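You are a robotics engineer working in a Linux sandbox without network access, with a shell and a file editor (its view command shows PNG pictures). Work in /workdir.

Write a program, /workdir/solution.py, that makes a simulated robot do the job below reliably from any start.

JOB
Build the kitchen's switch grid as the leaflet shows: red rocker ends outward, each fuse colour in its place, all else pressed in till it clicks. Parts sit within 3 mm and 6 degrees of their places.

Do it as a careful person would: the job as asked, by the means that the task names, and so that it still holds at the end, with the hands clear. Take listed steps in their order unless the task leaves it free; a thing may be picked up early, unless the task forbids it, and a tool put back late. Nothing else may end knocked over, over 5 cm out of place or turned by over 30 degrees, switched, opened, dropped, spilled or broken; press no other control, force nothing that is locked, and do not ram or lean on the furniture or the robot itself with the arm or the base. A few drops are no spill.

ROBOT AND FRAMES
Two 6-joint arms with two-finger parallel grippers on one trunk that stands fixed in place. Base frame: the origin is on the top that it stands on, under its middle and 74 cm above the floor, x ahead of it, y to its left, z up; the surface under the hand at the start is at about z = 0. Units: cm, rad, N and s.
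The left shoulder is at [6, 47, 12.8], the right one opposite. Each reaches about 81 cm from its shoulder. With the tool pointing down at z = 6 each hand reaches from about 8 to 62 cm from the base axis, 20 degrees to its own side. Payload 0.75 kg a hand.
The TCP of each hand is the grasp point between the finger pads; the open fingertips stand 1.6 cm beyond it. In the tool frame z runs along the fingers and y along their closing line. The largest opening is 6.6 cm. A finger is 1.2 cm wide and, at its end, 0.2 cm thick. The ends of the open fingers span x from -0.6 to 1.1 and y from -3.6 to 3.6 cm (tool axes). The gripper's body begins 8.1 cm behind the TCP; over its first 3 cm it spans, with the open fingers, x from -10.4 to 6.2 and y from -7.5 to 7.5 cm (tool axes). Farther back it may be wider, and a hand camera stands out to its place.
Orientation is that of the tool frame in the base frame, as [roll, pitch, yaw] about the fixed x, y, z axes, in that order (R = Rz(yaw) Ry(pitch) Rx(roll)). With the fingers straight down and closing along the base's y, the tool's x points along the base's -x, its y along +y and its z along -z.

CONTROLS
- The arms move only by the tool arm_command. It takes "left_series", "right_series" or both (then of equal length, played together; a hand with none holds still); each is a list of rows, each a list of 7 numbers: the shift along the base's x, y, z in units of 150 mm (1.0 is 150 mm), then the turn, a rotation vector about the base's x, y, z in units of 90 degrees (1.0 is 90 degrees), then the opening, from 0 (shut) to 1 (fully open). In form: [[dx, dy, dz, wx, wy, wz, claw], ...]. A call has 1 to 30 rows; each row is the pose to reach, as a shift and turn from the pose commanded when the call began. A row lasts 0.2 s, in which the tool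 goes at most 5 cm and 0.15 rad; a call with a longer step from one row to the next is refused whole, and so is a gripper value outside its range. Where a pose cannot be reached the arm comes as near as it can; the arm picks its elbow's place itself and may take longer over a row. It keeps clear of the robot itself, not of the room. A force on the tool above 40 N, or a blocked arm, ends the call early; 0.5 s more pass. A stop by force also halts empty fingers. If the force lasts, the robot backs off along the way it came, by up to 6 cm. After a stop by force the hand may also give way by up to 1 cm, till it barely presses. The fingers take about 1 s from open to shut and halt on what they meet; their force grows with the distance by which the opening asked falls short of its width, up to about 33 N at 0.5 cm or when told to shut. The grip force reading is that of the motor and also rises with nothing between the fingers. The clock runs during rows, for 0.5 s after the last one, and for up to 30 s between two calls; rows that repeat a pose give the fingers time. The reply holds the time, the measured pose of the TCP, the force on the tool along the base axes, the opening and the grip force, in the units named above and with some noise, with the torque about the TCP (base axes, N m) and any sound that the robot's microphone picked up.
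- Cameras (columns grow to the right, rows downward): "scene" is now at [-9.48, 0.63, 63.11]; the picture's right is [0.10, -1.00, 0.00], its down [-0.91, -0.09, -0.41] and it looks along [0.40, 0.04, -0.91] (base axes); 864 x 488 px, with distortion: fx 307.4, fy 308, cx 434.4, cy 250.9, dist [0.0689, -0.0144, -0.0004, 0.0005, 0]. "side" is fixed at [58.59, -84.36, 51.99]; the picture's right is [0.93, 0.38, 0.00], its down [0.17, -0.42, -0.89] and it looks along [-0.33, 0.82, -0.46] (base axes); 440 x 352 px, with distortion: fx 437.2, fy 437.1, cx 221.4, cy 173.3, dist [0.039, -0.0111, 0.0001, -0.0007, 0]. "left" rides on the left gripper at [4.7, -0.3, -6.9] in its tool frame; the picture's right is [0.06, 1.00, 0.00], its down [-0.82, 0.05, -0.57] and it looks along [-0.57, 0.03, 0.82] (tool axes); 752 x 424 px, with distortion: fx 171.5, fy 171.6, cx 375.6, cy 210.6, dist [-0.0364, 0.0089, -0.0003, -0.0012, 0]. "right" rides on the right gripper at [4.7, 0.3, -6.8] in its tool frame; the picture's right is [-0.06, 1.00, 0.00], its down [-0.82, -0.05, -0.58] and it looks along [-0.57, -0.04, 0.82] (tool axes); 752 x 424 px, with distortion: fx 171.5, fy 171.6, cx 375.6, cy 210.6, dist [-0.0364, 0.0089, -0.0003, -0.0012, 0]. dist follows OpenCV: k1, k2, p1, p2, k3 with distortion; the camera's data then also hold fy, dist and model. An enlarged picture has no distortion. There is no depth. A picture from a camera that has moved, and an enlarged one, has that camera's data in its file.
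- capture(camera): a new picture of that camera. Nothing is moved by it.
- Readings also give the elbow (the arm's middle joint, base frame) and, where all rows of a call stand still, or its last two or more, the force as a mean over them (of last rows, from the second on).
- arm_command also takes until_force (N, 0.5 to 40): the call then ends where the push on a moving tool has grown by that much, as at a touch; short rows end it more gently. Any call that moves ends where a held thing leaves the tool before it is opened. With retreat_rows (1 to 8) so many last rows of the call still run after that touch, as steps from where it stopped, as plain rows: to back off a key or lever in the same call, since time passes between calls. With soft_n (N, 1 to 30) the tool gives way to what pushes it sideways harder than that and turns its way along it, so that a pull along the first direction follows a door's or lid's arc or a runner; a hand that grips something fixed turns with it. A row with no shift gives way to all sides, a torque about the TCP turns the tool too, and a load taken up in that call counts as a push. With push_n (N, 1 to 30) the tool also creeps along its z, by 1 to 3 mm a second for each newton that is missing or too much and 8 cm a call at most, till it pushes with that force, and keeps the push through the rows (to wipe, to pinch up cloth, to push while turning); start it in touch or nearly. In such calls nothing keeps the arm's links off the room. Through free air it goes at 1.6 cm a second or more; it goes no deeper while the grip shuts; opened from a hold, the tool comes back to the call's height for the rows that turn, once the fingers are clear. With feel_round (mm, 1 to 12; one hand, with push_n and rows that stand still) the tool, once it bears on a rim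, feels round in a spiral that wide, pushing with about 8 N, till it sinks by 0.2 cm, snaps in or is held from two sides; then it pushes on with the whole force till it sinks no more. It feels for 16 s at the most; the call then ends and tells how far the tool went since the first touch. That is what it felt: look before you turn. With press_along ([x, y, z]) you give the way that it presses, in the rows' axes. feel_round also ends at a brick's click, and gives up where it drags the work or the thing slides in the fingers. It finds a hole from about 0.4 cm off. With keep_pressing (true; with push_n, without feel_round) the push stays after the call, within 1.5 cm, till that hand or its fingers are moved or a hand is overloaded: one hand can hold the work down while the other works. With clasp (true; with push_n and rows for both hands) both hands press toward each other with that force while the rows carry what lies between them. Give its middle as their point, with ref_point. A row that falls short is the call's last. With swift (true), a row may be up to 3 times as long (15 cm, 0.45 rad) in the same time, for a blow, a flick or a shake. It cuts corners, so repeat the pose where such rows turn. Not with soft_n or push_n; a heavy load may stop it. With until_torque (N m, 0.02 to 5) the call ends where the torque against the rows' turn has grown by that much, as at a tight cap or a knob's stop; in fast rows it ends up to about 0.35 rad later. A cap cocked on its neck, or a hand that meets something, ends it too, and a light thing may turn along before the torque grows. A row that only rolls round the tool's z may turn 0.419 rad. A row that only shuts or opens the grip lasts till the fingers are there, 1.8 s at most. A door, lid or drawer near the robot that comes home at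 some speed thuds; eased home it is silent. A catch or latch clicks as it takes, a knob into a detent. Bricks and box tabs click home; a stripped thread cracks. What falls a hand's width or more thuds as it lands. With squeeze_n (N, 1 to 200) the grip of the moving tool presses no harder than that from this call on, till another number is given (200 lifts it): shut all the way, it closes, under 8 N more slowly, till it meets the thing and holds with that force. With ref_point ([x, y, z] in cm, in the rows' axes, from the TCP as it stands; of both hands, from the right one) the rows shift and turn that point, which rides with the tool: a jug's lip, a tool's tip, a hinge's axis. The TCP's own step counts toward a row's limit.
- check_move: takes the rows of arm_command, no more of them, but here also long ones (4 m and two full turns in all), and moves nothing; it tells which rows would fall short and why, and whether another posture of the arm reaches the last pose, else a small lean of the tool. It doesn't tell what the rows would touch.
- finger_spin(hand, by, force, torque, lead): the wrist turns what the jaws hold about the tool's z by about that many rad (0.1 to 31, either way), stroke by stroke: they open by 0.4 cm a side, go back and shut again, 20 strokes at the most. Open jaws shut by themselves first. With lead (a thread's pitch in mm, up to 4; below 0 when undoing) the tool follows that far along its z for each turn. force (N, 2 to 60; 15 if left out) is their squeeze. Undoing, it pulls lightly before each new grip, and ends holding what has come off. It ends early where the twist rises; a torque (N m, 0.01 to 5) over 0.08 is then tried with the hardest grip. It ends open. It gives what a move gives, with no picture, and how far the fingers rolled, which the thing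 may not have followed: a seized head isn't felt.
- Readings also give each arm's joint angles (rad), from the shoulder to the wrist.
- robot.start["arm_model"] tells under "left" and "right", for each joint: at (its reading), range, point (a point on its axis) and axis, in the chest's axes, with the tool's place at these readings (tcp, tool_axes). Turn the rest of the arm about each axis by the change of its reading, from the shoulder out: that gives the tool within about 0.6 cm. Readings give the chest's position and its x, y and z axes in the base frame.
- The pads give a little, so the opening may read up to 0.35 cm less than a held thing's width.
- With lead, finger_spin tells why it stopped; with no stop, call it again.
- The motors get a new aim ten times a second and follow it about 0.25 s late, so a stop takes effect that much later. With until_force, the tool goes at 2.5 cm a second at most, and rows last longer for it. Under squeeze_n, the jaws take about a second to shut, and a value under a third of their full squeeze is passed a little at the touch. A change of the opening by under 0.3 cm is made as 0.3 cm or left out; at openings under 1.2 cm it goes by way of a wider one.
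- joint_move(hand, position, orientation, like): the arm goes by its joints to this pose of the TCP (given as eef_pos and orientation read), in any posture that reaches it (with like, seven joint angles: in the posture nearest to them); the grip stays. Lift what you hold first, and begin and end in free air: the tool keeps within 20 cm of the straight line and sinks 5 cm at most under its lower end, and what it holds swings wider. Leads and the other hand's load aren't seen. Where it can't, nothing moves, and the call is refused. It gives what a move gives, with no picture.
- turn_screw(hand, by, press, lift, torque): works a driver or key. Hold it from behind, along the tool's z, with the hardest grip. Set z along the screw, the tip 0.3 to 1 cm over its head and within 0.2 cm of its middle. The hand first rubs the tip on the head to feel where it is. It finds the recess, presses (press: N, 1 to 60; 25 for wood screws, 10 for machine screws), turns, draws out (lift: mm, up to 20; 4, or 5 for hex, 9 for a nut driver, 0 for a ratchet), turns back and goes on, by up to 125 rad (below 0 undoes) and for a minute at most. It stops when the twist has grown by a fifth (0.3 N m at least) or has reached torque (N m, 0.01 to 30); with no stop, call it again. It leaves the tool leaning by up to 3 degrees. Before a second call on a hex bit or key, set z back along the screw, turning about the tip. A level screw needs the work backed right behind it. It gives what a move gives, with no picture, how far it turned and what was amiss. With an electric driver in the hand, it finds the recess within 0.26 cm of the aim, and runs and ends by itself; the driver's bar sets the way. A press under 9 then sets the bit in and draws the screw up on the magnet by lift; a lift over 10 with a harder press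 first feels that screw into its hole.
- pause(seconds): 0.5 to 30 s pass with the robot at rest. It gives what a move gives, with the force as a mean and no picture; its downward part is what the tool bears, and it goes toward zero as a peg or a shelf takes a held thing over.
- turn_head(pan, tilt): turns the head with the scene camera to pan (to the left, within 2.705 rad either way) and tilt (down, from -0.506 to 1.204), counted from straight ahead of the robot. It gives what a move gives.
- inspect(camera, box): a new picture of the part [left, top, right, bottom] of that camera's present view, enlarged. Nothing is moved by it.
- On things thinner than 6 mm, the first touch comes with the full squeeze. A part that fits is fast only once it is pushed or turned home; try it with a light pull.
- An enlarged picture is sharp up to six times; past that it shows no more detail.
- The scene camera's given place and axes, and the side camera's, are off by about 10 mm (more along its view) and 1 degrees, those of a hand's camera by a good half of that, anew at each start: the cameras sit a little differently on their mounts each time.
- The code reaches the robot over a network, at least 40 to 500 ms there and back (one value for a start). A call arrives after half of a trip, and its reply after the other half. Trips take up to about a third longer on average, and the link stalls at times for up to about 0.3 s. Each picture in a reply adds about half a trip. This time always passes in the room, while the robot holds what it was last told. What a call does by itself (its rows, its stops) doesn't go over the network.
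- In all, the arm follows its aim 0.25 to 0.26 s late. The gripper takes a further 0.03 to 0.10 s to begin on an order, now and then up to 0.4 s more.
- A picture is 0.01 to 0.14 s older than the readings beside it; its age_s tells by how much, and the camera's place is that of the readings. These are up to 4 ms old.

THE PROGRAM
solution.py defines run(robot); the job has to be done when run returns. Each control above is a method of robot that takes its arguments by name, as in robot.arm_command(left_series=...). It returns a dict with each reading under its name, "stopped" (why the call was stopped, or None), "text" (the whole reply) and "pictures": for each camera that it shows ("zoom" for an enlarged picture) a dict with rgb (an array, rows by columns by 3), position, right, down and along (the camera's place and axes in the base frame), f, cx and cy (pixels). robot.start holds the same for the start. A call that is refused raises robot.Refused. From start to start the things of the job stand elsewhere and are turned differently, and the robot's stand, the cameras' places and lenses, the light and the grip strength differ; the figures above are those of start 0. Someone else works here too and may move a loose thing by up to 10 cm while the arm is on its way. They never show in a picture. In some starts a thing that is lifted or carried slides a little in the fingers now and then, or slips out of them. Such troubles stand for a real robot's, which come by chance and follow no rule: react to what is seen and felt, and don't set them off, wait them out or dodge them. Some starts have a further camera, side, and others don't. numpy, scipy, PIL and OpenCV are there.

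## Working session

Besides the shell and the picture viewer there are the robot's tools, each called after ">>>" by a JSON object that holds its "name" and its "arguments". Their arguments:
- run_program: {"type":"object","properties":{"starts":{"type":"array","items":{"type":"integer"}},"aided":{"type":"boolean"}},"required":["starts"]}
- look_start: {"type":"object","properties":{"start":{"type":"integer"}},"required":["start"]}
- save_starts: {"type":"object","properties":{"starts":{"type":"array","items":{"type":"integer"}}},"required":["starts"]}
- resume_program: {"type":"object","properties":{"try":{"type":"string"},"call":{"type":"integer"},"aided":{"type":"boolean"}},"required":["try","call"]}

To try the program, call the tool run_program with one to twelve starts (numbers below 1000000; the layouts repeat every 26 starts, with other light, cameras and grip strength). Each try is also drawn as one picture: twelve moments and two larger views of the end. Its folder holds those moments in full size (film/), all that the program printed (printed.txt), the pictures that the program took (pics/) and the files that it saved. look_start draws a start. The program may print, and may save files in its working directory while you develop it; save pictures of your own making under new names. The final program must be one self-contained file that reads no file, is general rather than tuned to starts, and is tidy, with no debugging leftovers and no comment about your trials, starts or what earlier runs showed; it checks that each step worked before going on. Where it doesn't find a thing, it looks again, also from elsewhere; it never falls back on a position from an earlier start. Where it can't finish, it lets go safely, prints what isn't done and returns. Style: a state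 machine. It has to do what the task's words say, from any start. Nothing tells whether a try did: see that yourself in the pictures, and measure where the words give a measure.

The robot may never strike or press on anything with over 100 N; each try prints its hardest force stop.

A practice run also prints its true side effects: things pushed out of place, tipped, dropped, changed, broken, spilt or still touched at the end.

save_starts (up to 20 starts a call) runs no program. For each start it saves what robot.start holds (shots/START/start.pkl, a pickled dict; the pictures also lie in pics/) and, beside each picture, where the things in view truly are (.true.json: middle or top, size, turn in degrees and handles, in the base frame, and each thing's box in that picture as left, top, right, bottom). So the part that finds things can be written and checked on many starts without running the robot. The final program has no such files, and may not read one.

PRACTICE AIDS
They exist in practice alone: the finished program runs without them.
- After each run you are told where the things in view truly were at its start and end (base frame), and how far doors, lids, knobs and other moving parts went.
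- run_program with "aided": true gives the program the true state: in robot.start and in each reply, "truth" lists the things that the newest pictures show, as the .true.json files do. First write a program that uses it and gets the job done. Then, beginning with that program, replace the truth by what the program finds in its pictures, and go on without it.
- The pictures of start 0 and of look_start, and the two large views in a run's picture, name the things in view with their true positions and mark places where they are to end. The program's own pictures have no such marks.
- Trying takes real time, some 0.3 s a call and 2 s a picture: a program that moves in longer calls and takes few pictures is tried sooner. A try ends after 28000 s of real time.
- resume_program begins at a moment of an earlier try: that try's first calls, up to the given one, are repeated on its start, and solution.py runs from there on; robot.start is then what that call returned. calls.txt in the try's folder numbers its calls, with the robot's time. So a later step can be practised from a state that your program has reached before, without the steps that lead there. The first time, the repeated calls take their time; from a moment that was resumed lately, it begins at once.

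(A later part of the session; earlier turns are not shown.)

```bash
cd /workdir; cat src/c_vision.py src/d_search.py
```

```text
# ---------------------------------------------------------------- pictures

# For each colour, as logarithms: red and blue against green, their spreads, darkest, lightest and usual brightness
# against the mat.
PALETTE = np.array([
    (-0.16, -0.18, 0.045, 0.05, -1.2, 0.3, 0.0),    # MAT
    (0.13, -0.25, 0.055, 0.075, -1.0, 0.45, 0.0),   # WOOD
    (0.0, -0.01, 0.035, 0.05, -0.15, 1.0, 0.45),    # WHITE
    (-0.02, 0.04, 0.045, 0.06, -0.85, 0.2, -0.1),   # GREY
    (0.0, 0.0, 0.035, 0.05, -0.5, 0.6, 0.25),       # SILVER
    (-0.01, 0.03, 0.05, 0.08, -2.0, -0.45, -0.7),   # SLATE
    (0.0, 0.0, 0.07, 0.09, -3.0, -0.7, -1.1),       # BLACK
    (1.15, -0.1, 0.3, 0.15, -2.0, -0.3, -0.8),      # RED
    (0.42, -0.35, 0.11, 0.14, -1.5, -0.1, -0.5),    # BROWN
    (0.25, -0.85, 0.13, 0.3, -0.9, 0.4, 0.0),       # GOLD
    (0.05, -0.08, 0.15, 0.2, -3.0, -0.2, -1.0),     # HOLE
    (0.03, -0.03, 0.12, 0.12, -1.0, 0.7, 0.0),      # METAL
    (0.0, 0.0, 0.05, 0.06, -3.0, -0.3, -0.9),       # FINGER
    (0.0, 0.0, 9.0, 9.0, -9.0, 9.0, 0.0),           # UNKNOWN
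], np.float32)
NEUTRAL_OVER_MAT = np.array([0.165, 0.0, 0.19])


def colour_cast(rgb):
    """The factors that make white neutral, found from the green mat; None where too little of it shows."""
    logs = np.log(cv2.GaussianBlur(rgb, (0, 0), 1.5)[::2, ::2].reshape(-1, 3) + 4.0)
    tones = logs - logs[:, 1:2]
    mat = (tones[:, 0] + tones[:, 2] < -0.25) & (tones[:, 0] < 0.04) & (logs[:, 1] > 3.9) & (logs[:, 1] < 5.2)
    return np.exp(-np.median(tones[mat], 0) - NEUTRAL_OVER_MAT) if mat.mean() > 0.02 else None


def likeness(tones, colour):
    """How well tones (brightness, red, blue in the last axis) go with a colour or an array of colours: 0 to 1."""
    red, blue, red_spread, blue_spread, darkest, lightest, _ = np.moveaxis(PALETTE[colour], -1, 0)
    light = tones[..., 0]
    outside = np.maximum(np.maximum(darkest - light, light - lightest), 0) / np.float32(0.15)
    miss = ((tones[..., 1] - red) / red_spread) ** 2 + ((tones[..., 2] - blue) / blue_spread) ** 2 + outside ** 2
    return 1 / (1 + (miss / 4) ** 2)


class View:
    """An undistorted picture, its colours set against the mat's, and the pose of its camera."""

    def __init__(self, picture, T, cast):
        self.T, self.f, self.centre = T, picture['f'], np.array([picture['cx'], picture['cy']])
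        self.rgb = picture['rgb']
        self.size = np.array(self.rgb.shape[1::-1])
        smooth = cv2.GaussianBlur(self.rgb.astype(np.float32), (0, 0), 0.8)
        balanced = smooth * cast.astype(np.float32)
        burnt = np.clip((smooth.max(2, keepdims=True) - 235) / 15, 0, 1) * (smooth.min(2, keepdims=True) > 205)
        balanced += burnt * (balanced[..., 1:2] - balanced)
        sample = self.tones(balanced[::6, ::6] / 130).reshape(-1, 3) * (0, 1, 1)
        ground = np.maximum(likeness(sample, MAT), likeness(sample, WOOD)) > 0.7
        green = balanced[::6, ::6, 1].ravel()
        brightness = np.percentile(green[ground], 65) if ground.mean() > 0.05 else 130.0
        self.image = balanced / np.float32(np.clip(brightness, 70, 200))

    @staticmethod
    def tones(colours):
        logs = np.log(colours + np.float32(0.05))
        green = logs[..., 1]
        return np.stack([green - np.float32(0.05), logs[..., 0] - green, logs[..., 2] - green], -1)

    def pixels(self, points):
        seen = apply(inv(self.T), points)
        return self.f * seen[..., :2] / np.maximum(seen[..., 2:], 0.5) + self.centre

    def rays(self, pixels):
        flat = (np.asarray(pixels) - self.centre) / self.f
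        return unit(np.concatenate([flat, np.ones_like(flat[..., :1])], -1) @ self.T[:3, :3].T)

    def shows(self, pixels, margin=3):
        return ((pixels > margin) & (pixels < self.size - 1 - margin)).all(-1)

    def covered(self, placed):
        """A mask of the pixels that some shapes cover with anything but wood."""
        mask = np.zeros(self.image.shape[:2], np.float32)
        for shape, T in placed:
            for solid in shape.solids:
                if solid.colour != WOOD:
                    cv2.fillConvexPoly(mask, cv2.convexHull(self.pixels(apply(T, solid.corners)).astype(np.int32)), 1)
        return cv2.dilate(mask, np.ones((3, 3)))

    def colours(self, pixels):
        """The colours at a two-dimensional array of pixels."""
        return cv2.remap(self.image, pixels.astype(np.float32), None, cv2.INTER_LINEAR, borderMode=cv2.BORDER_REPLICATE)


def trace(placed, eye, rays):
    """What rays meet among (shape, pose) pairs: length, colour, face normal and the pair's index (-1 for none)."""
    length, colour = np.full(len(rays), np.inf), np.full(len(rays), UNKNOWN)
    normal, index = np.tile(EZ, (len(rays), 1)), np.full(len(rays), -1)
    for k, (shape, T) in enumerate(placed):
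        towards = apply(T, shape.middle) - eye
        near = np.flatnonzero(towards @ towards - np.maximum(rays @ towards, 0) ** 2 < shape.radius ** 2)
        if len(near):
            reach, face = shape.cast(apply(inv(T), eye), rays[near] @ T[:3, :3])
            first = reach < length[near]
            near, face = near[first], face[first]
            length[near], colour[near] = reach[first], shape.colours[shape.solid_of[face]]
            normal[near], index[near] = shape.normals[face] @ T[:3, :3].T, k
    return length, colour, normal, index


class Outline:
    """The edges of some shapes that a view should show, with the colours to be expected on both sides."""

    def __init__(self, view, placed, others=(), most=900):
        eye = view.T[:3, 3]
        rows = []
        for shape, T in placed:
            points, along, n1, n2 = shape.edges
            sight = apply(inv(T), eye) - points
            front1, front2 = (sight * n1).sum(1) > 0, (sight * n2).sum(1) > 0
            keep = (front1 != front2) | (front1 & ((n1 * n2).sum(1) < 0.85))
            rows.append(np.c_[apply(T, points[keep]), along[keep] @ T[:3, :3].T])
        rows = np.vstack(rows)
        rows = rows[view.shows(view.pixels(rows[:, :3]), 5) & ((rows[:, :3] - eye) @ view.T[:3, 2] > 1)]
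        if len(rows) > most:
            rows = rows[np.linspace(0, len(rows) - 1, most).astype(int)]
        points, along = rows[:, :3], rows[:, 3:]
        pixels, across = self.project(view, points, along)
        rays = view.rays(np.vstack([pixels - 1.8 * across, pixels, pixels + 1.8 * across]))
        length, colour, normal, _ = (np.array(np.split(a, 3)) for a in trace([*placed, *others], eye, rays))
        distance = np.linalg.norm(points - eye, axis=1)
        light = PALETTE[colour, 6] + 0.35 * (normal[..., 2] - 1)
        light += np.where((colour == UNKNOWN) & (colour[::-1] == GREY), np.nan, 0)
        bent = (normal[0] * normal[2]).sum(1) < 0.85
        distinct = (colour[0] != colour[2]) | bent | (np.abs(np.minimum(length[0], 1e4) - np.minimum(length[2], 1e4)) > 0.5)
        keep = (length[1] > distance - 0.12) & (length.min(0) > distance - 1.0) & distinct
        self.points, self.along, self.sides = points[keep], along[keep], colour[::2, keep]
        self.step = np.nan_to_num(light[2] - light[0])[keep]

    @staticmethod
    def project(view, points, along):
        pixels = view.pixels(points)
        tangent = unit(view.pixels(points + 0.01 * along) - pixels)
        return pixels, tangent[:, ::-1] * (-1, 1)

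    def search(self, view, motion, reach):
        """For each edge point after the motion: the best pixel within reach across the edge, and its worth."""
        pixels, across = self.project(view, apply(motion, self.points), self.along @ motion[:3, :3].T)
        steps = np.arange(-reach - 2, reach + 3)
        line = pixels[:, None] + steps[:, None] * across[:, None]
        aside = across[:, None, ::-1] * (-1.2, 1.2)
        colours = (view.colours(line) + view.colours(line + aside) + view.colours(line - aside)) / 3
        tones = view.tones(colours)
        before, after = tones[:, :-4], tones[:, 4:]
        left, right = self.sides[0][:, None], self.sides[1][:, None]
        fitting = (0.12 + 0.88 * likeness(before, left)) * (0.12 + 0.88 * likeness(after, right))
        fitting *= 1 - 0.6 * np.where(left == UNKNOWN, likeness(before, right), (right == UNKNOWN) * likeness(after, left))
        fitting *= np.where((after[..., 0] - before[..., 0]) * self.step[:, None] * (np.abs(self.step[:, None]) > 0.2) < 0, 0.25, 1)
        slope = np.linalg.norm(colours[:, 2:] - colours[:, :-2], axis=2)
        peak = (slope[:, 1:-1] >= slope[:, :-2]) & (slope[:, 1:-1] > slope[:, 2:])
        contrast = slope[:, 1:-1] / (colours[:, 2:-2, 1] + 0.3)
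        worth = peak * fitting * contrast ** 2 / (contrast ** 2 + 0.06 ** 2)
        best = (worth * np.exp(-(steps[2:-2] / (1.3 * reach)) ** 2)).argmax(1)
        rows = np.arange(len(best))
        a, b, c = (slope[rows, best + k] for k in range(3))
        shift = steps[2:-2][best] + np.clip(0.5 * (a - c) / np.minimum(a - 2 * b + c, -1e-6), -1, 1)
        return pixels + shift[:, None] * across, across, worth[rows, best]


class Fit:
    """Shapes moved as one body till their edges lie on those of a view.

    T is the body's pose, information its weight as a nudge, and support the share of edges that were found.
    spread is what is known beforehand: six standard deviations or a 6 x 6 information matrix."""

    def __init__(self, view, placed, T, others=(), reaches=(10, 6, 3, 2), spread=(2, 2, 2, 0.3, 0.3, 0.3), most=900):
        prior = np.diag(1 / np.square(spread)) if np.ndim(spread) == 1 else spread
        self.T, self.information, self.support, self.count = T, np.zeros((6, 6)), 0.0, 0
        eye, (right, down, ahead) = view.T[:3, 3], view.T[:3, :3].T
        for stage, reach in enumerate(reaches):
            if stage % 2 == 0:
                drawn = self.T
                outline = Outline(view, [(shape, drawn @ inv(T) @ own) for shape, own in placed], others, most)
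                if len(outline.points) < 8:
                    self.support = 0.0
                    return
            found, across, worth = outline.search(view, self.T @ inv(drawn), reach)
            sideways = across @ np.array([right, down])
            planes = sideways - ((found - view.centre) / view.f * across).sum(1)[:, None] * ahead
            for tolerance in np.maximum(reach / np.array([1.2, 2.0, 3.0]), 0.7):
                points = apply(self.T @ inv(drawn), outline.points)
                gradient = planes * (view.f / np.maximum((points - eye) @ ahead, 0.5))[:, None]
                miss = -(gradient * (points - eye)).sum(1)
                J = np.c_[gradient, np.cross(points - self.T[:3, 3], gradient)]
                weight = worth / (1 + (miss / tolerance) ** 2) ** 2 / max(1.0, tolerance) ** 2 / 4
                self.information = J.T @ (J * weight[:, None])
                pull = J.T @ (weight * miss) + prior @ offset(T, self.T)
                self.T = nudged(self.T, np.linalg.solve(self.information + prior, pull))
        self.count = len(worth)
        self.support = float((worth * np.exp(-0.5 * miss ** 2)).mean())


# ---------------------------------------------------------------- finding things in pictures

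def square_grid(count, step):
    """Points (x, y) of a grid about the origin, as an array of rows and columns."""
    line = (np.arange(count) - (count - 1) / 2) * step
    return np.stack(np.meshgrid(line, line), -1)


def sight_axes(rays):
    """For each ray a rotation whose z runs along it."""
    side = unit(np.cross(rays, np.where(np.abs(rays[..., :1]) < 0.9, EX, EY)))
    return np.stack([side, np.cross(rays, side), rays], -1)


class Cover:
    """How a thing's colours agree with the pixels that it would cover, apart from what the others hide."""

    def __init__(self, view, thing, others=(), count=40):
        eye = view.T[:3, 3]
        step = 2 * thing.shape.radius / count
        points = thing.middle + square_grid(count, step).reshape(-1, 2) @ sight_axes(unit(thing.middle - eye))[:, :2].T
        pixels = view.pixels(points)
        _, colour, _, index = trace([thing, *others], eye, unit(points - eye))
        own = (index == 0) & view.shows(pixels)
        self.colour, self.area = colour[own], own.sum() * step ** 2
        tones = view.tones(view.colours(pixels[None])[0, own])
        self.match = likeness(tones, self.colour)
        ground = np.maximum(likeness(tones, MAT), likeness(tones, WOOD))
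        self.gain = float((1.4 * self.match - 0.4 - 0.8 * ground).sum() * step ** 2)
        around = (index != 0) & np.isin(colour, (WOOD, UNKNOWN)) & view.shows(pixels)
        tones = view.tones(view.colours(pixels[None])[0, around])
        self.spill = float(likeness(tones, thing.shape.colours[0]).sum() / (around.sum() + 50))

    def share(self, colour):
        return float(self.match[self.colour == colour].sum() / ((self.colour == colour).sum() + 1))


def find_level_thing(view, placed, height, yaws, middle, span):
    """Level poses within span of the middle where some shapes go best with the view's colours, the best first."""
    eye, step = view.T[:3, 3], 0.5
    top = height + placed[0][0].high[2]
    count = int(2 * placed[0][0].radius / step) + 12
    around = square_grid(count + int(2 * span / step), step)
    pixels = view.pixels(np.dstack([around + middle, np.full(around.shape[:2], top)]))
    tones, shown = view.tones(view.colours(pixels)), view.shows(pixels)
    evidence = {colour: 2 * likeness(tones, colour) - 1 for colour in (SLATE, SILVER)}
    evidence[WOOD] = likeness(tones, WOOD) - likeness(tones, MAT)
    evidence[WHITE] = 2 * np.maximum(likeness(tones, WHITE), likeness(tones, GREY)) - 1
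    rays = unit(np.c_[square_grid(count, step).reshape(-1, 2) + middle, np.full(count ** 2, top)] - eye)
    found = []
    for yaw in yaws:
        colours = trace([(shape, level(*middle, height, yaw) @ T) for shape, T in placed], eye, rays)[1].reshape(count, count)
        scores, area = 0, 0
        for colour in evidence.keys() & set(colours.ravel()):
            inside = (colours == colour).astype(np.float32)
            near = cv2.dilate(inside, np.ones((7, 7)))
            scores = scores + cv2.matchTemplate((evidence[colour] * shown).astype(np.float32), 2 * inside - near, cv2.TM_CCORR)
            area += near.sum()
        _, score, _, corner = cv2.minMaxLoc(scores)
        found.append((score / area, level(*(middle + np.array(corner) * step - span), height, yaw)))
    return [T for _, T in sorted(found, key=lambda entry: -entry[0])]


class Templates:
    """Small pictures of a part from all sides, for a first guess at its pose."""

    SIDE = 22

    def __init__(self, shape, colours):
        self.shape, self.step = shape, (2 * shape.radius + 0.3) / self.SIDE
        count = 3 * self.SIDE
        grid = square_grid(count, self.step / 3).reshape(-1, 2)
        heights = 1 - (np.arange(180) + 0.5) / 90
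        angles = np.arange(180) * np.pi * (3 - 5 ** 0.5)
        sights = np.c_[np.sqrt(1 - heights ** 2)[:, None] * np.c_[np.cos(angles), np.sin(angles)], heights]
        pictures, turns = [], []
        for axes in sight_axes(sights[sights[:, 0] > 0]):
            eye = shape.middle - 35 * axes[:, 2]
            colour = trace([(shape, np.eye(4))], eye, unit(35 * axes[:, 2] + grid @ axes[:, :2].T))[1].reshape(count, count)
            layers = np.dstack([colour == c for c in colours] + [colour != UNKNOWN]).astype(np.float32)
            for angle in np.arange(0, 360, 15):
                spin = cv2.getRotationMatrix2D(((count - 1) / 2, (count - 1) / 2), float(-angle), 1)
                pictures.append(cv2.resize(cv2.warpAffine(layers, spin, (count, count)), (self.SIDE, self.SIDE),
                                           interpolation=cv2.INTER_AREA).ravel())
                turns.append(rot(EZ * np.radians(angle)) @ axes.T)
        self.pictures, self.turns = np.array(pictures), np.array(turns)

    def guesses(self, view, layers, points, most, each):
        """For the best few of the points: the likeliest poses of a part whose middle lies there."""
        axes = sight_axes(unit(points - view.T[:3, 3]))
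        grid = square_grid(self.SIDE, self.step).reshape(-1, 2)
        pixels = view.pixels(points[:, None] + grid @ axes[:, :, :2].transpose(0, 2, 1)).astype(np.float32)
        patches = cv2.remap(layers, pixels, None, cv2.INTER_LINEAR).reshape(len(points), -1)
        scores = patches @ self.pictures.T * self.step ** 2
        groups = []
        while len(groups) < most and scores.max() > 0.08 * self.shape.radius ** 2:
            apart = np.linalg.norm(points - points[scores.max(1).argmax()], axis=1)
            near = np.flatnonzero(apart < 0.3 * self.shape.radius)
            best, where, poses = scores[near].max(0), near[scores[near].argmax(0)], []
            for _ in range(each):
                k = best.argmax()
                R = axes[where[k]] @ self.turns[k]
                poses.append(pose(points[where[k]] - R @ self.shape.middle, R))
                for alike in (self.turns[k], self.turns[k] * (-1, -1, 1)):
                    best[(self.turns * alike).sum((1, 2)) > 1 + 2 * np.cos(0.5)] = -np.inf
            groups.append(poses)
            scores[apart < 0.65 * self.shape.radius] = -np.inf
        return groups


FAMILIES = {'module': ('holder', (WHITE, GREY)), 'grommet': ('grommet', (BLACK,)),
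            **{kind: (kind, (colour, METAL)) for kind, colour in FUSES.items()}}


def family_of(kind):
    return 'module' if kind in ('switch', 'holder') else kind


@functools.lru_cache(maxsize=None)
def templates(family):
    kind, colours = FAMILIES['red fuse' if family in FUSES else family]
    return templates('red fuse') if family in FUSES and family != 'red fuse' else Templates(SHAPES[kind], colours)


class Sighting(Thing):
    """A small part fitted to a view, with a score for how much of the picture it explains."""

    def __init__(self, view, kind, T, others, reach=0.5, spread=(1, 1, 1, 0.3, 0.3, 0.3)):
        shape = SHAPES[kind]
        scale = view.f / np.linalg.norm(apply(T, shape.middle) - view.T[:3, 3])
        first = int(np.clip(reach * scale, 3, 22))
        self.fit = Fit(view, [(shape, T)], T, others, (first, (first + 2) // 2, (first + 8) // 4, 2), spread, 260)
        super().__init__(kind, self.fit.T)
        self.cover = Cover(view, self, others)
        self.score = self.cover.gain + 0.8 * self.cover.area * self.fit.support
        self.quality = self.score / max(self.cover.area, 0.6 * shape.radius ** 2)
        self.plausible = self.quality > 0.55 and self.fit.support > 0.2 and self.cover.spill < 0.25
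        self.eye = view.T[:3, 3]


def module_variants(view, sighting, others):
    """A module as a holder and as a switch either way round; only its top tells them apart."""
    variants = [Sighting(view, kind, T, others, 0.25) for kind, T in
                (('holder', sighting.T), ('switch', sighting.T), ('switch', sighting.T @ HALF_TURN))]
    for variant in variants:
        variant.score += 2 * variant.cover.share(RED) + variant.cover.share(HOLE)
    return variants


def find_parts(view, families, points, others, most=6, each=4):
    """Sightings of small parts whose middles lie at about some of the points (a grid, or several at other heights)."""
    eye = view.T[:3, 3]
    scale = view.f / np.median(np.linalg.norm(points - eye, axis=1))
    pixels = view.pixels(points)
    points, pixels = points[view.shows(pixels)], pixels[view.shows(pixels)].astype(int)
    if not len(points):
        return []
    tones = view.tones(view.image)
    ground = np.maximum(likeness(tones, MAT), likeness(tones, WOOD))
    free = 1 - view.covered(others)
    sightings = []
    for family in families:
        kind, colours = FAMILIES[family]
        layers = np.dstack([1.4 * likeness(tones, colour) for colour in colours] + [-0.4 - 0.8 * ground]) * free[..., None]
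        width = int(scale * (2.2 if family == 'module' else 1.3))
        filled = layers[..., :-1].max(2) if family == 'module' else layers[..., 0]
        likely = cv2.blur(filled * (1 - ground), (width, width))[pixels[:, 1], pixels[:, 0]]
        chosen = np.argsort(-likely)[:min(700, (likely > (0.6 if family == 'module' else 0.4)).sum())]
        if not len(chosen):
            continue
        layers = cv2.GaussianBlur(layers, (0, 0), 0.35 * scale * templates(family).step)
        for poses in templates(family).guesses(view, layers, points[chosen], most, each):
            best = max((Sighting(view, kind, T, others) for T in poses), key=lambda s: s.score)
            if family == 'module':
                best = max(module_variants(view, best, others), key=lambda s: s.score)
            sightings.append(best)
    return sightings
```

```bash
cd /workdir; cat src/e_chain.py src/f_arm.py
```

```text
# ---------------------------------------------------------------- kinematics

def spin(axis, angles):
    """Rotations about the x, y or z axis (0, 1, 2) for an array of angles."""
    R = np.zeros(np.shape(angles) + (3, 3))
    a, b = (axis + 1) % 3, (axis + 2) % 3
    R[..., axis, axis] = 1
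    R[..., a, a] = R[..., b, b] = np.cos(angles)
    R[..., b, a] = np.sin(angles)
    R[..., a, b] = -R[..., b, a]
    return R


def poses(positions, R):
    T = np.zeros(np.broadcast_shapes(np.shape(positions)[:-1], R.shape[:-2]) + (4, 4))
    T[..., :3, :3], T[..., :3, 3], T[..., 3, 3] = R, positions, 1
    return T


class Chain:
    """One arm's six joints: waist, shoulder, elbow, forearm roll, wrist and tool roll."""

    AXES = (2, 1, 1, 0, 1, 0)
    TOOL = np.array([-EZ, EY, EX]).T

    def __init__(self, model, chest):
        real = [k for k, axis in enumerate(model['axis']) if np.any(axis)]
        at, limits, points, axes = (np.array(model[key])[real] for key in ('at', 'range', 'point', 'axis'))
        self.shoulder = points[1] + chest
        self.upper, self.fore, self.hand = np.linalg.norm(np.diff([*points[[1, 2, 4]], model['tcp']], axis=0), axis=1)
        q = self.angles(pose(model['tcp'] + chest, np.array(model['tool_axes']).T))
        signs = np.sign((self.joints(q)[0] * axes).sum(1))
        self.limits = np.sort(q[:, None] + signs[:, None] * (limits - at[:, None]), axis=1)

    def joints(self, q):
        """Each joint's axis and a point on it, and the tool's pose."""
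        R, point, axes, points = np.eye(3), self.shoulder, [], []
        for angle, axis, length in zip(q, self.AXES, (0, self.upper, self.fore, 0, self.hand, 0)):
            R = R @ spin(axis, angle)
            axes.append(R[:, axis])
            points.append(point)
            point = point + length * R[:, 0]
        return np.array(axes), np.array(points), pose(point, R @ self.TOOL)

    def tool(self, q):
        return self.joints(q)[2]

    def jacobian(self, q, point):
        """How each joint nudges a frame that rides with the tool at this point."""
        axes, points, _ = self.joints(q)
        return np.vstack([np.cross(axes, point - points).T, axes.T])

    def levers(self, q):
        """How far each joint lifts the hand's weight, in units of 30 cm per rad."""
        return self.jacobian(q, apply(self.tool(q), (-2, 0, -12)))[2] / 30

    def angles(self, T):
        """The joint angles for tool poses; the elbow is straight where they are out of reach."""
        x, y, z = np.moveaxis(T[..., :3, 3] - self.hand * T[..., :3, 2] - self.shoulder, -1, 0)
        waist, far = np.arctan2(y, x), np.sqrt(x * x + y * y + z * z)
        elbow = np.arccos(np.clip((far ** 2 - self.upper ** 2 - self.fore ** 2) / (2 * self.upper * self.fore), -1, 1))
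        shoulder = -np.arctan2(z, np.hypot(x, y)) - np.arctan2(self.fore * np.sin(elbow), self.upper + self.fore * np.cos(elbow))
        M = spin(1, -shoulder - elbow) @ spin(2, -waist) @ T[..., :3, :3] @ self.TOOL.T
        return np.stack([waist, shoulder, elbow, np.arctan2(M[..., 1, 0], -M[..., 2, 0]),
                         np.arccos(np.clip(M[..., 0, 0], -1, 1)), np.arctan2(M[..., 0, 1], M[..., 0, 2])], -1)


# ---------------------------------------------------------------- one arm with its camera

class Trouble(Exception):
    """A step did not work out."""


def camera_pose(picture):
    axes = np.array([picture['right'], picture['down'], picture['along']]).T
    return pose(picture['position'], Rotation.from_matrix(axes).as_matrix())


def enlarge(robot, camera, whole, direction, f):
    """An enlarged picture of about this focal length, centred on a direction in the camera's axes."""
    size = np.array(whole['rgb'].shape[1::-1])
    half = size / 2 * min(whole['f'] / f, 1)
    middle = np.clip(whole['f'] * direction[:2] / max(direction[2], 0.1) + (whole['cx'], whole['cy']), half, size - half)
    return robot.inspect(camera=camera, box=[int(v) for v in (*(middle - half), *(middle + half))])['pictures']['zoom']


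class Calibration:
    """A Kalman filter from joint readings to the true pose of the finger tips.

    It holds the joints' offsets, their yield under the hand's weight, their play, and nudges of base and tip."""

    TIP = pose((0.35, 0, 1.6))
    SPREAD = np.array([[0.02, 0.015, 0.015, 0.04, 0.04, 0.04], [1e-4, 0.006, 0.006, 0.012, 0.012, 1e-4],
                       [0.002, 0.002, 0.002, 0.004, 0.004, 0.004], [1.5, 1.5, 0.2, 0.003, 0.003, 0.003],
                       [0.25, 0.1, 0.15, 0.012, 0.012, 0.012]])
    NOISE = np.array([0.02, 0.02, 0.02, 0.0015, 0.0015, 0.0015])

    def __init__(self, chain):
        self.chain = chain
        self.values = np.zeros((5, 6))
        self.covariance = np.diag(self.SPREAD.ravel() ** 2)

    def offsets(self, q):
        return self.values[0] + self.values[1] * self.chain.levers(q) + self.values[2]

    def tip(self, q):
        return nudged(np.eye(4), self.values[3]) @ self.chain.tool(q + self.offsets(q)) @ nudged(self.TIP, self.values[4])

    def rough_angles(self, tips):
        tools = inv(nudged(np.eye(4), self.values[3])) @ tips @ inv(nudged(self.TIP, self.values[4]))
        return self.chain.angles(tools) - self.values[0]

    def angles(self, tip):
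        q = self.rough_angles(tip)
        return q + self.values[0] - self.offsets(q)

    def travelled(self, angle):
        """What was learnt about the play fades as the joints turn."""
        kept = np.ones((5, 6))
        kept[2] = np.exp(-0.05 - angle / 0.6)
        self.values *= kept
        kept = kept.ravel()
        self.covariance = self.covariance * np.outer(kept, kept) + np.diag((1 - kept ** 2) * self.SPREAD.ravel() ** 2)

    def slopes(self, q, point):
        tip = self.tip(q)
        J = self.chain.jacobian(q + self.offsets(q), point - self.values[3, :3])
        base, hand = (np.block([[R, np.cross(R.T, point - origin).T], [np.zeros((3, 3)), R]])
                      for R, origin in ((np.eye(3), self.values[3, :3]), (tip[:3, :3], tip[:3, 3])))
        return np.hstack([J, J * self.chain.levers(q), J, base, hand])

    def doubt(self, q, point):
        H = self.slopes(q, point)
        return H @ self.covariance @ H.T

    def learn(self, q, mount, seen, information):
        """Takes in where a picture shows the camera to be."""
        information = information - information @ np.linalg.solve(information + np.diag(self.NOISE ** -2), information)
        start = self.values.copy()
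        for _ in range(2):
            H = self.slopes(q, seen[:3, 3])
            gain = self.covariance @ H.T @ np.linalg.solve(information @ H @ self.covariance @ H.T + np.eye(6), information)
            miss = offset(seen, self.tip(q) @ mount) + H @ (self.values - start).ravel()
            self.values = start + (gain @ miss).reshape(5, 6)
        self.covariance = self.covariance - gain @ H @ self.covariance
        self.covariance = (self.covariance + self.covariance.T) / 2


class Arm:
    """Moves the finger tips to poses in the world, allowing for the sag, friction and softness of the joints."""

    SAG = np.array([0, -0.007, -0.002, 0, -0.002, 0])
    SAG_BY_LEVER = np.array([0, 0.007, 0.0045, 0.016, 0.026, 0])
    FRICTION = np.array([0.005, 0.0088, 0.0078, 0.0026, 0.002, 0.0045])
    STIFFNESS = np.array([6500, 18500, 19000, 5000, 4500, 900])    # N cm per rad
    FULL_OPENING = 6.68
    FAST, CALM, SLOW = (8.0, 0.28), (3.0, 0.09), (0.8, 0.04)       # cm and rad a row

    def __init__(self, robot, hand):
        self.robot, self.hand, self.side = robot, hand, 1 if hand == 'left' else -1
        self.chain = Chain(robot.start['arm_model'][hand], np.array(robot.start['chest position']))
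        self.calibration = Calibration(self.chain)
        self.read(robot.start)
        self.whole = robot.start['pictures'][hand]
        self.lens = inv(self.chain.tool(self.q)) @ camera_pose(self.whole)
        self.mount = inv(Calibration.TIP) @ self.lens
        self.cast = colour_cast(self.whole['rgb'])
        self.claw, self.held, self.clicked = 1.0, None, False
        self.forget_aim()

    @property
    def tip(self):
        return self.calibration.tip(self.q)

    def read(self, reply):
        R = Rotation.from_euler('xyz', reply[self.hand + '_orientation']).as_matrix()
        self.q = self.chain.angles(pose(reply[self.hand + '_eef_pos'], R))
        self.width, self.force = reply[self.hand + '_grip_width'], np.array(reply[self.hand + '_ft_force'])

    def sag(self, q):
        return self.SAG + self.SAG_BY_LEVER * self.chain.levers(q)

    def yielding(self, q, force):
        return self.chain.jacobian(q, apply(self.chain.tool(q), Calibration.TIP[:3, 3]))[:3].T @ force / self.STIFFNESS

    def forget_aim(self):
        """The commanded pose is not reported, so it is estimated: here anew, and after each free move better."""
        self.aim = self.q + self.sag(self.q) + self.yielding(self.q, -self.force)
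        self.aim_variance = np.full(6, 0.02 ** 2)

    def observe_aim(self, before):
        step = self.q - before
        lag = self.aim - self.q - self.sag(self.q)
        moved = np.abs(step) > 0.004
        miss = lag - np.where(moved, self.FRICTION * np.sign(step), np.clip(lag, -1.2 * self.FRICTION, 1.2 * self.FRICTION))
        self.aim_variance += (0.002 * min(np.abs(step).max(), 1.5)) ** 2 + 1e-7
        gain = np.where(moved | (miss != 0), self.aim_variance / (self.aim_variance + 0.003 ** 2), 0)
        self.aim = self.aim - gain * miss
        self.aim_variance *= 1 - gain

    def can_reach(self, tips, margin=0.0):
        """Which tip poses keep the joints off their limits, the elbow bent and the wrist out of line."""
        q = self.calibration.rough_angles(tips)
        inside = (q > self.chain.limits[:, 0] + 0.08 + margin) & (q < self.chain.limits[:, 1] - 0.08 - margin)
        return inside.all(-1) & (q[..., 2] > 0.25 + 2 * margin) & (q[..., 4] > 0.25 + margin)

    def stretch(self, a, b, pace):
        """Tool poses, one a row, from one set of joint angles to another; the tool keeps to a straight line."""
        start, end = self.chain.tool(a), self.chain.tool(b)
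        for count in itertools.count(max(1, int(np.linalg.norm(end[:3, 3] - start[:3, 3]) / pace[0]))):
            shares = np.arange(count + 1) / count
            shares = shares * shares * (3 - 2 * shares) if pace == self.FAST else shares
            way = [pose(start[:3, 3] + s * (end[:3, 3] - start[:3, 3]), self.chain.tool(a + s * (b - a))[:3, :3]) for s in shares]
            if (np.array([gap(u, v) for u, v in zip(way, way[1:])]) < 1.45 * np.array(pace)).all():
                return way[1:]

    def move(self, *steps, pace=CALM, force=None, touching=False, hold=0):
        """Goes through steps, each a pose of the tips or an opening in cm; force is the push meant at the poses."""
        rows, aim, q, before = [], self.aim, self.q, self.q
        for step in steps:
            if np.ndim(step):
                goal = self.calibration.angles(step)
                target = goal + self.sag(goal) + self.FRICTION * np.tanh((goal - q) / 0.003)
                target += 0 if force is None else self.yielding(goal, force)
                rows += [(T, self.claw) for T in self.stretch(aim, target, pace)]
                aim, q = target, goal
            else:
                self.claw = min(step / self.FULL_OPENING, 1.0)
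                rows.append((self.chain.tool(aim), self.claw))
        rows += rows[-1:] * (hold + (pace == self.FAST))
        try:
            self.play(rows, pace == self.FAST)
        finally:
            self.calibration.travelled(np.abs(self.q - before).max())
        if force is None and not touching:
            self.observe_aim(before)

    def settle(self, goal, tolerance, pace=CALM, tries=2):
        """Goes to a pose, and again where friction has left the tips off it."""
        self.move(goal, pace=pace)
        for _ in range(tries):
            print('      settle', (offset(self.tip, goal) * (10, 10, 10, 1e3, 1e3, 1e3)).round(1))  # dev
            distance, angle = gap(self.tip, goal)
            if distance + 3 * angle < tolerance:
                break
            self.aim_variance += 0.004 ** 2
            self.move(goal)

    def play(self, rows, swift):
        while rows:
            start = self.chain.tool(self.aim)
            steps = [offset(T, start) for T, _ in rows[:30]]
            count = next((k for k, step in enumerate(steps) if np.linalg.norm(step[3:]) > 3.05), len(steps))
            count = next((k for k in range(1, count) if np.linalg.norm(steps[k][3:] - steps[k - 1][3:]) > 1), count)
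            series = [[*(step[:3] / 15).tolist(), *(step[3:] / (np.pi / 2)).tolist(), float(claw)]
                      for step, (_, claw) in zip(steps[:count], rows)]
            reply = self.robot.arm_command(**{self.hand + '_series': series}, swift=swift)
            self.read(reply)
            self.clicked |= 'click' in reply['text']
            if any(word in reply['text'] for word in ('click', 'sound', 'short', 'left the')): print('   TEXT', ' | '.join(l for l in reply['text'].split('\n') if not l.startswith(('left_', 'right_', 'chest', 'head', 'time')))[:300])  # dev
            self.aim, rows = self.chain.angles(rows[count - 1][0]), rows[count:]
            if reply['stopped']:
                self.forget_aim()
                raise Trouble(f'the {self.hand} arm was stopped: {reply["stopped"]}')

    def look(self, point=(0, 0, 3), zoom=2.0):
        """A view from the hand's camera, centred on a point in the tip frame."""
        picture = enlarge(self.robot, self.hand, self.whole, apply(inv(self.mount), point), zoom * self.whole['f'])
        self.q = self.chain.angles(camera_pose(picture) @ inv(self.lens))
        if self.cast is None:
            self.cast = colour_cast(picture['rgb'])
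        view = View(picture, self.tip @ self.mount, np.ones(3) if self.cast is None else self.cast)
        view.q = self.q
        return view

    def in_view(self):
        """The fingers and what they hold, as (shape, pose) pairs."""
        held = [] if self.held is None else [(self.held.shape, self.tip @ self.held.T)]
        return [(fingers_shape(round(self.width, 2)), self.tip), *held]

    def find_fingers(self, views):
        """Measures how the camera sits on the hand, from the outline of the open fingers."""
        shape, spread = fingers_shape(round(self.width, 2)), (3, 3, 3, 0.004, 0.004, 0.004)
        shifts = itertools.product(np.linspace(-1.6, 1.6, 4), np.linspace(-1.8, 1.8, 5), np.linspace(-2, 2, 5))
        starts, found = [pose(shift) for shift in shifts], []
        for view in views:
            view.T = self.mount
        for view in views[:3]:
            fits = (Fit(view, [(shape, T)], T, (), (20, 12, 6, 3), spread, 120) for T in starts)
            T = max(fits, key=lambda fit: fit.support).T
            fits = [Fit(other, [(shape, T)], T, (), (3, 2, 2), spread) for other in views]
            found.append((np.mean([fit.support for fit in fits]), max(fits, key=lambda fit: fit.support).T))
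        support, T = max(found, key=lambda entry: entry[0])
        print('fingers', self.hand, offset(T, np.eye(4)).round(2)[:3], [round(float(f[0]), 2) for f in found])  # dev
        if support < 0.3:
            raise Trouble(f'the {self.hand} camera does not show its fingers')
        self.mount = inv(T) @ self.mount
```

```bash
cd /workdir; cat src/g_world.py
```

```text
# ---------------------------------------------------------------- what is known about the table

class Relief:
    """The height of everything over the table, on a fine grid."""

    STEP, CORNER, SIZE = 0.125, np.array([-20.0, -80.0]), (800, 1280)

    def __init__(self, placed, under=0):
        self.heights = np.zeros(self.SIZE, np.float32)
        solids = [apply(T, solid.corners) for shape, T in placed for solid in shape.solids]
        for corners in sorted(solids, key=lambda c: c[:, 2].max()):
            cells = ((corners[:, :2] - self.CORNER) / self.STEP * 16).astype(np.int32)[:, ::-1].copy()
            cv2.fillConvexPoly(self.heights, cv2.convexHull(cells), float(corners[:, 2].max()), shift=4)
        self.heights = np.maximum(self.heights, under)
        self.grown = {0: self.heights}

    def at(self, points, margin=0):
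        """The greatest height within a margin of the points, or for a negative margin the least."""
        if margin not in self.grown:
            width = 2 * int(round(abs(margin) / self.STEP)) + 1
            kernel = cv2.getStructuringElement(cv2.MORPH_ELLIPSE if width < 16 else cv2.MORPH_RECT, (width, width))
            self.grown[margin] = (cv2.dilate if margin > 0 else cv2.erode)(self.heights, kernel)
        cells = np.clip(((points[..., :2] - self.CORNER) / self.STEP + 0.5).astype(int), 0, np.array(self.SIZE) - 1)
        return self.grown[margin][cells[..., 0], cells[..., 1]]


def rested(thing, eye, relief):
    """The thing slid along the line of sight till it touches what is under it."""
    sight = unit(thing.middle - eye)
    shifts = np.arange(-5, 5, 0.05)[:, None] * sight
    points = apply(thing.T, thing.shape.corners) + shifts[:, None]
    free = np.flatnonzero((points[..., 2] >= relief.at(points, -0.3)).all(1))
    return shifted(thing.T, shifts[free[-1] if len(free) else 0])


def resting_grommet(view, point, others, relief):
    """A grommet's outline hardly shows its lean, so each way in which it could rest there is tried."""
    flat = relief.at(point, 1.6) == relief.at(point, -1.6)
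    leans = np.radians((48, 62, 90) if flat else (20, 42, 62, 80, 100, 130, 160))
    stances = [np.eye(3), rot(EX * np.pi), *(rot(EZ * k * np.pi / 7) @ rot(EY * angle) for angle in leans for k in range(14))]
    sightings = []
    for k, R in enumerate(stances):
        T = rested(Thing('grommet', pose(point - R @ SHAPES['grommet'].middle, R)), view.T[:3, 3], relief)
        give = 0.003 if k < 2 else 0.04 if flat else 0.1
        sightings.append(Sighting(view, 'grommet', T, others, 0.5, (0.6, 0.6, 0.01 if flat else 0.08, give, give, 0.15)))
    return max(sightings, key=lambda s: s.cover.gain + 0.03 * s.fit.support * s.fit.count + 0.15 * (lean(s.T) < 0.05))


def alike(thing, T):
    """Of the poses in which a thing looks the same, the one that is turned most like T."""
    if thing.kind == 'grommet' and 0.15 < lean(thing.T) < 3.0:
        T = pose(R=np.array([np.cross(side := unit(np.cross(EZ, thing.T[:3, 2])), thing.T[:3, 2]), side, thing.T[:3, 2]]).T)
    ways = {'switch': 1, 'grommet': 180}.get(thing.kind, 2)
    return max((thing.T @ turn(EZ, 2 * np.pi * k / ways) for k in range(ways)), key=lambda U: (U[:3, :3] * T[:3, :3]).sum())


class World:
    """The things on the table, in the frame of the levelled scene camera."""

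    # Height, middle of the search, and the turns that look different from afar.
    LARGE = {'housing': (0, (30, 0), (0, 90)), 'switch board': (0, (32, 27), (-106, -73)),
             'fuse board': (0, (32, -25), (-106, -73)), 'frame': (2.9, (36, 27), (0, 90)), 'plate': (2.7, (36, -25), (0, 90))}
    TILES = list(itertools.product((17.0, 41.0), (-34.0, 0.0, 34.0)))

    def __init__(self, robot, arms):
        self.robot, self.whole = robot, robot.start['pictures']['scene']
        self.cast = colour_cast(self.whole['rgb'])
        self.large, self.loose, self.steps = {}, [], leaflet()
        self.camera = self.barred = self.backdrop = None
        self.robot_parts = [(ARM_BASE, pose((*arm.chain.shoulder[:2], 0))) for arm in arms] + [(MAST, np.eye(4))]

    @property
    def housing(self):
        return self.large['housing']

    def seated(self):
        return [Thing(seat.kind, self.housing.T @ seat.poses[0]) for step in self.steps for seat in step if seat.filled]

    def landmarks(self):
        return [*self.large.values(), *self.seated()]

    def remove(self, thing):
        self.loose = [other for other in self.loose if other is not thing]
        self.large = {kind: other for kind, other in self.large.items() if other is not thing}

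    def add(self, thing):
        if thing.kind in self.LARGE:
            self.large[thing.kind] = thing
        else:
            self.loose.append(thing)

    def relief(self, without=None):
        things = [thing for thing in [*self.landmarks(), *self.loose] if thing is not without]
        return Relief(things + self.robot_parts, self.backdrop)

    def scene_view(self, point=None, f=1150):
        direction = EZ if point is None else apply(inv(self.camera), point)
        picture = enlarge(self.robot, 'scene', self.whole, direction, f)
        if self.camera is None:
            self.camera = camera_pose(picture)
        return View(picture, self.camera, self.cast)

    def find_large(self, view, kind, others=()):
        """The best fit of a large thing near its usual place, turned the way that its key or windows show."""
        height, middle, turns = self.LARGE[kind]
        shape, fits = SHAPES[kind], []
        for guess in find_level_thing(view, [(shape, np.eye(4))], height, np.radians(np.arange(*turns, 4)), np.array(middle), 17)[:2]:
            for quarter in range(1 if 'board' in kind else 4):
                T = guess @ turn(EZ, quarter * np.pi / 2)
                spread = (2, 2, 0.3 if self.large else 2, 0.02, 0.02, 0.1)
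                fit = Fit(view, [(shape, T)], T, others, (12, 8, 5, 3, 2, 2), spread, 600)
                cover = Cover(view, Thing(kind, fit.T), others, 110)
                fits.append((fit.support + 0.3 * (cover.share(GOLD) + cover.share(HOLE)), fit))
        return max(fits, key=lambda entry: entry[0])[1]

    def level_camera(self, sightings):
        """Corrects the scene camera so that the large things, given as (thing, fit) pairs, lie level at their heights."""
        pivot = pose((30, 0, 0))
        information, pull = np.diag([1e6, 1e6, 0.3, 3e3, 3e3, 1e6]), np.zeros(6)
        for thing, fit in sightings:
            flat = level(*fit.T[:2, 3], self.LARGE[thing.kind][0], heading(fit.T))
            weight = np.linalg.inv(np.linalg.inv(fit.information + np.eye(6) * 1e-3)[2:5, 2:5] + np.diag([0.04, 0.003, 0.003]) ** 2)
            H = np.block([[np.eye(3), np.cross(np.eye(3), fit.T[:3, 3] - pivot[:3, 3]).T], [np.zeros((3, 3)), np.eye(3)]])[2:5]
            information, pull = information + H.T @ weight @ H, pull + H.T @ weight @ offset(flat, fit.T)[2:5]
        correction = nudged(pivot, np.linalg.solve(information, pull)) @ inv(pivot)
        self.camera = correction @ self.camera
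        for thing, fit in sightings:
            thing.T = correction @ fit.T

    def lay_flat(self, view, thing):
        T = level(*thing.T[:2, 3], self.LARGE[thing.kind][0], heading(thing.T))
        others = [other for other in self.landmarks() if other is not thing]
        fit = Fit(view, [(thing.shape, T)], T, others, (6, 4, 2, 2), (1, 1, 0.002, 1e-4, 1e-4, 0.1))
        thing.T = fit.T
        return fit.support

    def map_table(self):
        """Finds the boards, housing, frame and plate, and levels the scene camera by them."""
        view = self.scene_view(f=640)
        self.large = {}
        for kind in self.LARGE:
            view.T = self.camera
            fit = self.find_large(view, kind, self.landmarks())
            if fit.support < 0.15:
                raise Trouble(f'the {kind} is not to be seen')
            self.large[kind] = Thing(kind, fit.T)
            if kind == 'housing':
                self.level_camera([(self.housing, fit)])
        groups = [('switch board', 'frame'), ('housing',), ('fuse board', 'plate')]
        views = [self.scene_view(self.large[group[0]].middle + (2, 0, 0), 1250) for group in groups]
        pairs = [(view, self.large[kind]) for view, group in zip(views, groups) for kind in group]
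        for reaches in ((10, 6, 3, 2), (3, 2)):
            sightings = []
            for view, thing in pairs:
                view.T = self.camera
                others = [other for other in self.landmarks() if other is not thing]
                sightings.append((thing, Fit(view, [thing], thing.T, others, reaches, (1, 1, 1, 0.02, 0.02, 0.05))))
            self.level_camera(sightings)
        for view, thing in pairs:
            view.T = self.camera
            support = self.lay_flat(view, thing)
            print(thing.kind, thing.T[:3, 3].round(2), np.degrees(heading(thing.T)).round(1), round(support, 2))  # dev

    def follow(self, kind):
        """Finds a large thing again, with all that is in it, near where it was."""
        thing = self.large[kind]
        body = [thing, *(self.seated() if kind == 'housing' else [])]
        own = [(part.shape, inv(thing.T) @ part.T) for part in body]
        others = [other for other in self.large.values() if other is not thing]
        view = self.scene_view(thing.middle, 1100)

        def fitted(T):
            return Fit(view, [(shape, T @ U) for shape, U in own], T, others, (12, 8, 5, 3, 2, 2), (2, 2, 0.002, 1e-4, 1e-4, 0.1), 700)

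        fit = fitted(level(*thing.T[:2, 3], self.LARGE[kind][0], heading(thing.T)))
        if fit.support < 0.35:
            yaws = heading(thing.T) + np.radians(np.arange(-40, 41, 5))
            guesses = find_level_thing(view, own, self.LARGE[kind][0], yaws, thing.T[:2, 3], 13)
            fit = max([fit, *map(fitted, guesses[:3])], key=lambda f: f.support)
        print('  follow', kind, offset(fit.T, thing.T).round(2), round(fit.support, 2))  # dev
        if fit.support > 0.25:
            thing.T = fit.T
        return fit.support > 0.25

    def map_surroundings(self):
        """Bars what is not table top, and takes what is barred behind the boards as rising steeply."""
        view = self.scene_view(f=400)
        cells = np.stack(np.meshgrid(*(np.arange(n // 4) for n in Relief.SIZE), [0], indexing='ij'), -1)[:, :, 0]
        points = cells * 4 * Relief.STEP + (*Relief.CORNER, 0)
        pixels = view.pixels(points)
        tones = view.tones(view.colours(pixels))
        table = (cv2.blur(np.maximum(likeness(tones, MAT), likeness(tones, WOOD)), (3, 3)) > 0.4) & view.shows(pixels)
        table |= cv2.remap(view.covered(self.landmarks()), pixels.astype(np.float32), None, cv2.INTER_NEAREST) > 0
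        count, labels = cv2.connectedComponents(table.astype(np.uint8))
        table = labels == 1 + np.bincount(labels.ravel(), minlength=count)[1:].argmax()
        barred = cv2.morphologyEx((~table).astype(np.uint8), cv2.MORPH_OPEN, cv2.getStructuringElement(cv2.MORPH_ELLIPSE, (17, 17)))
        depth = cv2.distanceTransform(barred, cv2.DIST_L2, 3) * 4 * Relief.STEP
        behind = barred * (points[..., 0] > 40) * (points[..., 1] > -24) * np.clip(2 * depth, 9, 30)
        self.barred, self.backdrop = (np.kron(grid, np.ones((4, 4))).astype(np.float32) for grid in (barred, behind))

    def parts_in(self, view, middle, half, families, others=()):
        """Sightings of small parts within a rectangle of the table, each set down on what is under it."""
        axes = [np.arange(m - h, m + h, 0.33) for m, h in zip(middle, half)]
        points = np.stack(np.meshgrid(*axes, [0.0]), -1).reshape(-1, 3)
        points = points[Relief(self.robot_parts, self.barred).at(points, 0.5) == 0]
        relief = Relief(self.landmarks())
        points[:, 2] = relief.at(points) + 1.3
        sightings = find_parts(view, families, points, [*self.landmarks(), *others])
        for sighting in sightings:
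            sighting.T = rested(sighting, view.T[:3, 3], relief)
        sightings = [resting_grommet(view, s.middle, [*self.landmarks(), *others], relief) if s.kind == 'grommet' else s
                     for s in distinct(sightings)]
        for sighting in sightings:
            sighting.T = alike(sighting, sighting.T)
        return sightings

    def survey(self):
        """Finds all loose parts anew."""
        sightings = []
        for middle in self.TILES:
            sightings += self.parts_in(self.scene_view((*middle, 1), 1350), middle, (13, 18), FAMILIES)
        self.loose = distinct(sightings)
        for s in self.loose:  # dev
            print('  %-10s' % s.kind, s.middle.round(1), 'tilt %3d q%.2f sup%.2f' % (np.degrees(lean(s.T)), s.quality, s.fit.support))  # dev

    def examine(self, view, part, hand):
        """Corrects a part's pose, and its kind, from a close view; tells whether it is there."""
        others = [*hand, *(thing for thing in [*self.landmarks(), *self.loose] if thing is not part)]
        if part.kind in self.LARGE:
            fit = Fit(view, [part], part.T, others, (10, 6, 3, 2), (0.5, 0.5, 0.1, 0.01, 0.01, 0.05))
            part.T = fit.T
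            return fit.support > 0.2
        family = family_of(part.kind)
        sightings = [Sighting(view, part.kind, part.T, others)]
        if family == 'module':
            sightings = module_variants(view, sightings[0], others)
        points = part.middle + np.array(list(itertools.product(*[np.arange(-2, 2.1, 0.33)] * 2, [0])))
        known = max(sightings, key=lambda s: s.score)
        best = max([known, *find_parts(view, [family], points, others, 1, 6)], key=lambda s: s.score)
        best = known if known.score > 0.95 * best.score else best
        if family == 'grommet':
            best = resting_grommet(view, best.middle, others, Relief(self.landmarks()))
        print('    examine', best.kind, 'q%.2f sup%.2f tilt %d' % (best.quality, best.fit.support, np.degrees(lean(best.T))), best is known, (offset(best.T, part.T) * (10, 10, 10, 57, 57, 57)).round(1))  # dev
        dev_picture(view, [best], others, 'examine')  # dev
        if best.plausible:
            part.kind, part.T = best.kind, alike(best, part.T)
        return best.plausible

    def orient(self, arm, view):
        """Improves an arm's calibration from the landmarks in its camera's view."""
        view.T = arm.calibration.tip(view.q) @ arm.mount
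        doubt = arm.calibration.doubt(view.q, view.T[:3, 3]) + np.diag([0.05, 0.05, 0.05, 0.002, 0.002, 0.002]) ** 2
        blur = view.f * (np.trace(doubt[3:, 3:]) ** 0.5 + np.trace(doubt[:3, :3]) ** 0.5 / view.T[2, 3])
        reach, told = int(np.clip(blur, 6, 24)), view.T
        chance, best = np.random.default_rng(0), None
        for attempt in range(16 if blur > 24 else 3):
            view.T = nudged(told, chance.multivariate_normal(np.zeros(6), doubt) * (attempt > 0))
            others = [*self.loose, *((shape, view.T @ inv(arm.tip @ arm.mount) @ T) for shape, T in arm.in_view())]
            fit = Fit(view, self.landmarks(), view.T, others, (reach, reach * 2 // 3, reach // 3 + 2, 3, 2, 2), np.linalg.inv(9 * doubt), 500)
            if best is None or fit.support > best[0].support:
                best = fit, view.T @ inv(fit.T) @ view.T
            if fit.support > 0.4:
                break
        fit, seen = best
        good = fit.support > 0.25 and fit.count > 80
        print('    orient', arm.hand, 'blur %d tries %d sup %.2f n %d' % (blur, attempt, fit.support, fit.count), (offset(seen, told) * (10, 10, 10, 1e3, 1e3, 1e3)).round(1))  # dev
        if good:
            arm.calibration.learn(view.q, arm.mount, seen, fit.information)
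        view.T = arm.calibration.tip(view.q) @ arm.mount
        return good


def distinct(sightings):
    """The good sightings, without those that lie where a better one does."""
    kept = []
    for sighting in sorted(sightings, key=lambda s: -s.score):
        room = [(sighting.shape.radius + other.shape.radius) * 0.4
                - np.linalg.norm(np.cross(sighting.middle - other.middle, unit(other.middle - other.eye))) for other in kept]
        if sighting.plausible and max(room, default=-1) < 0:
            kept.append(sighting)
    return kept
```

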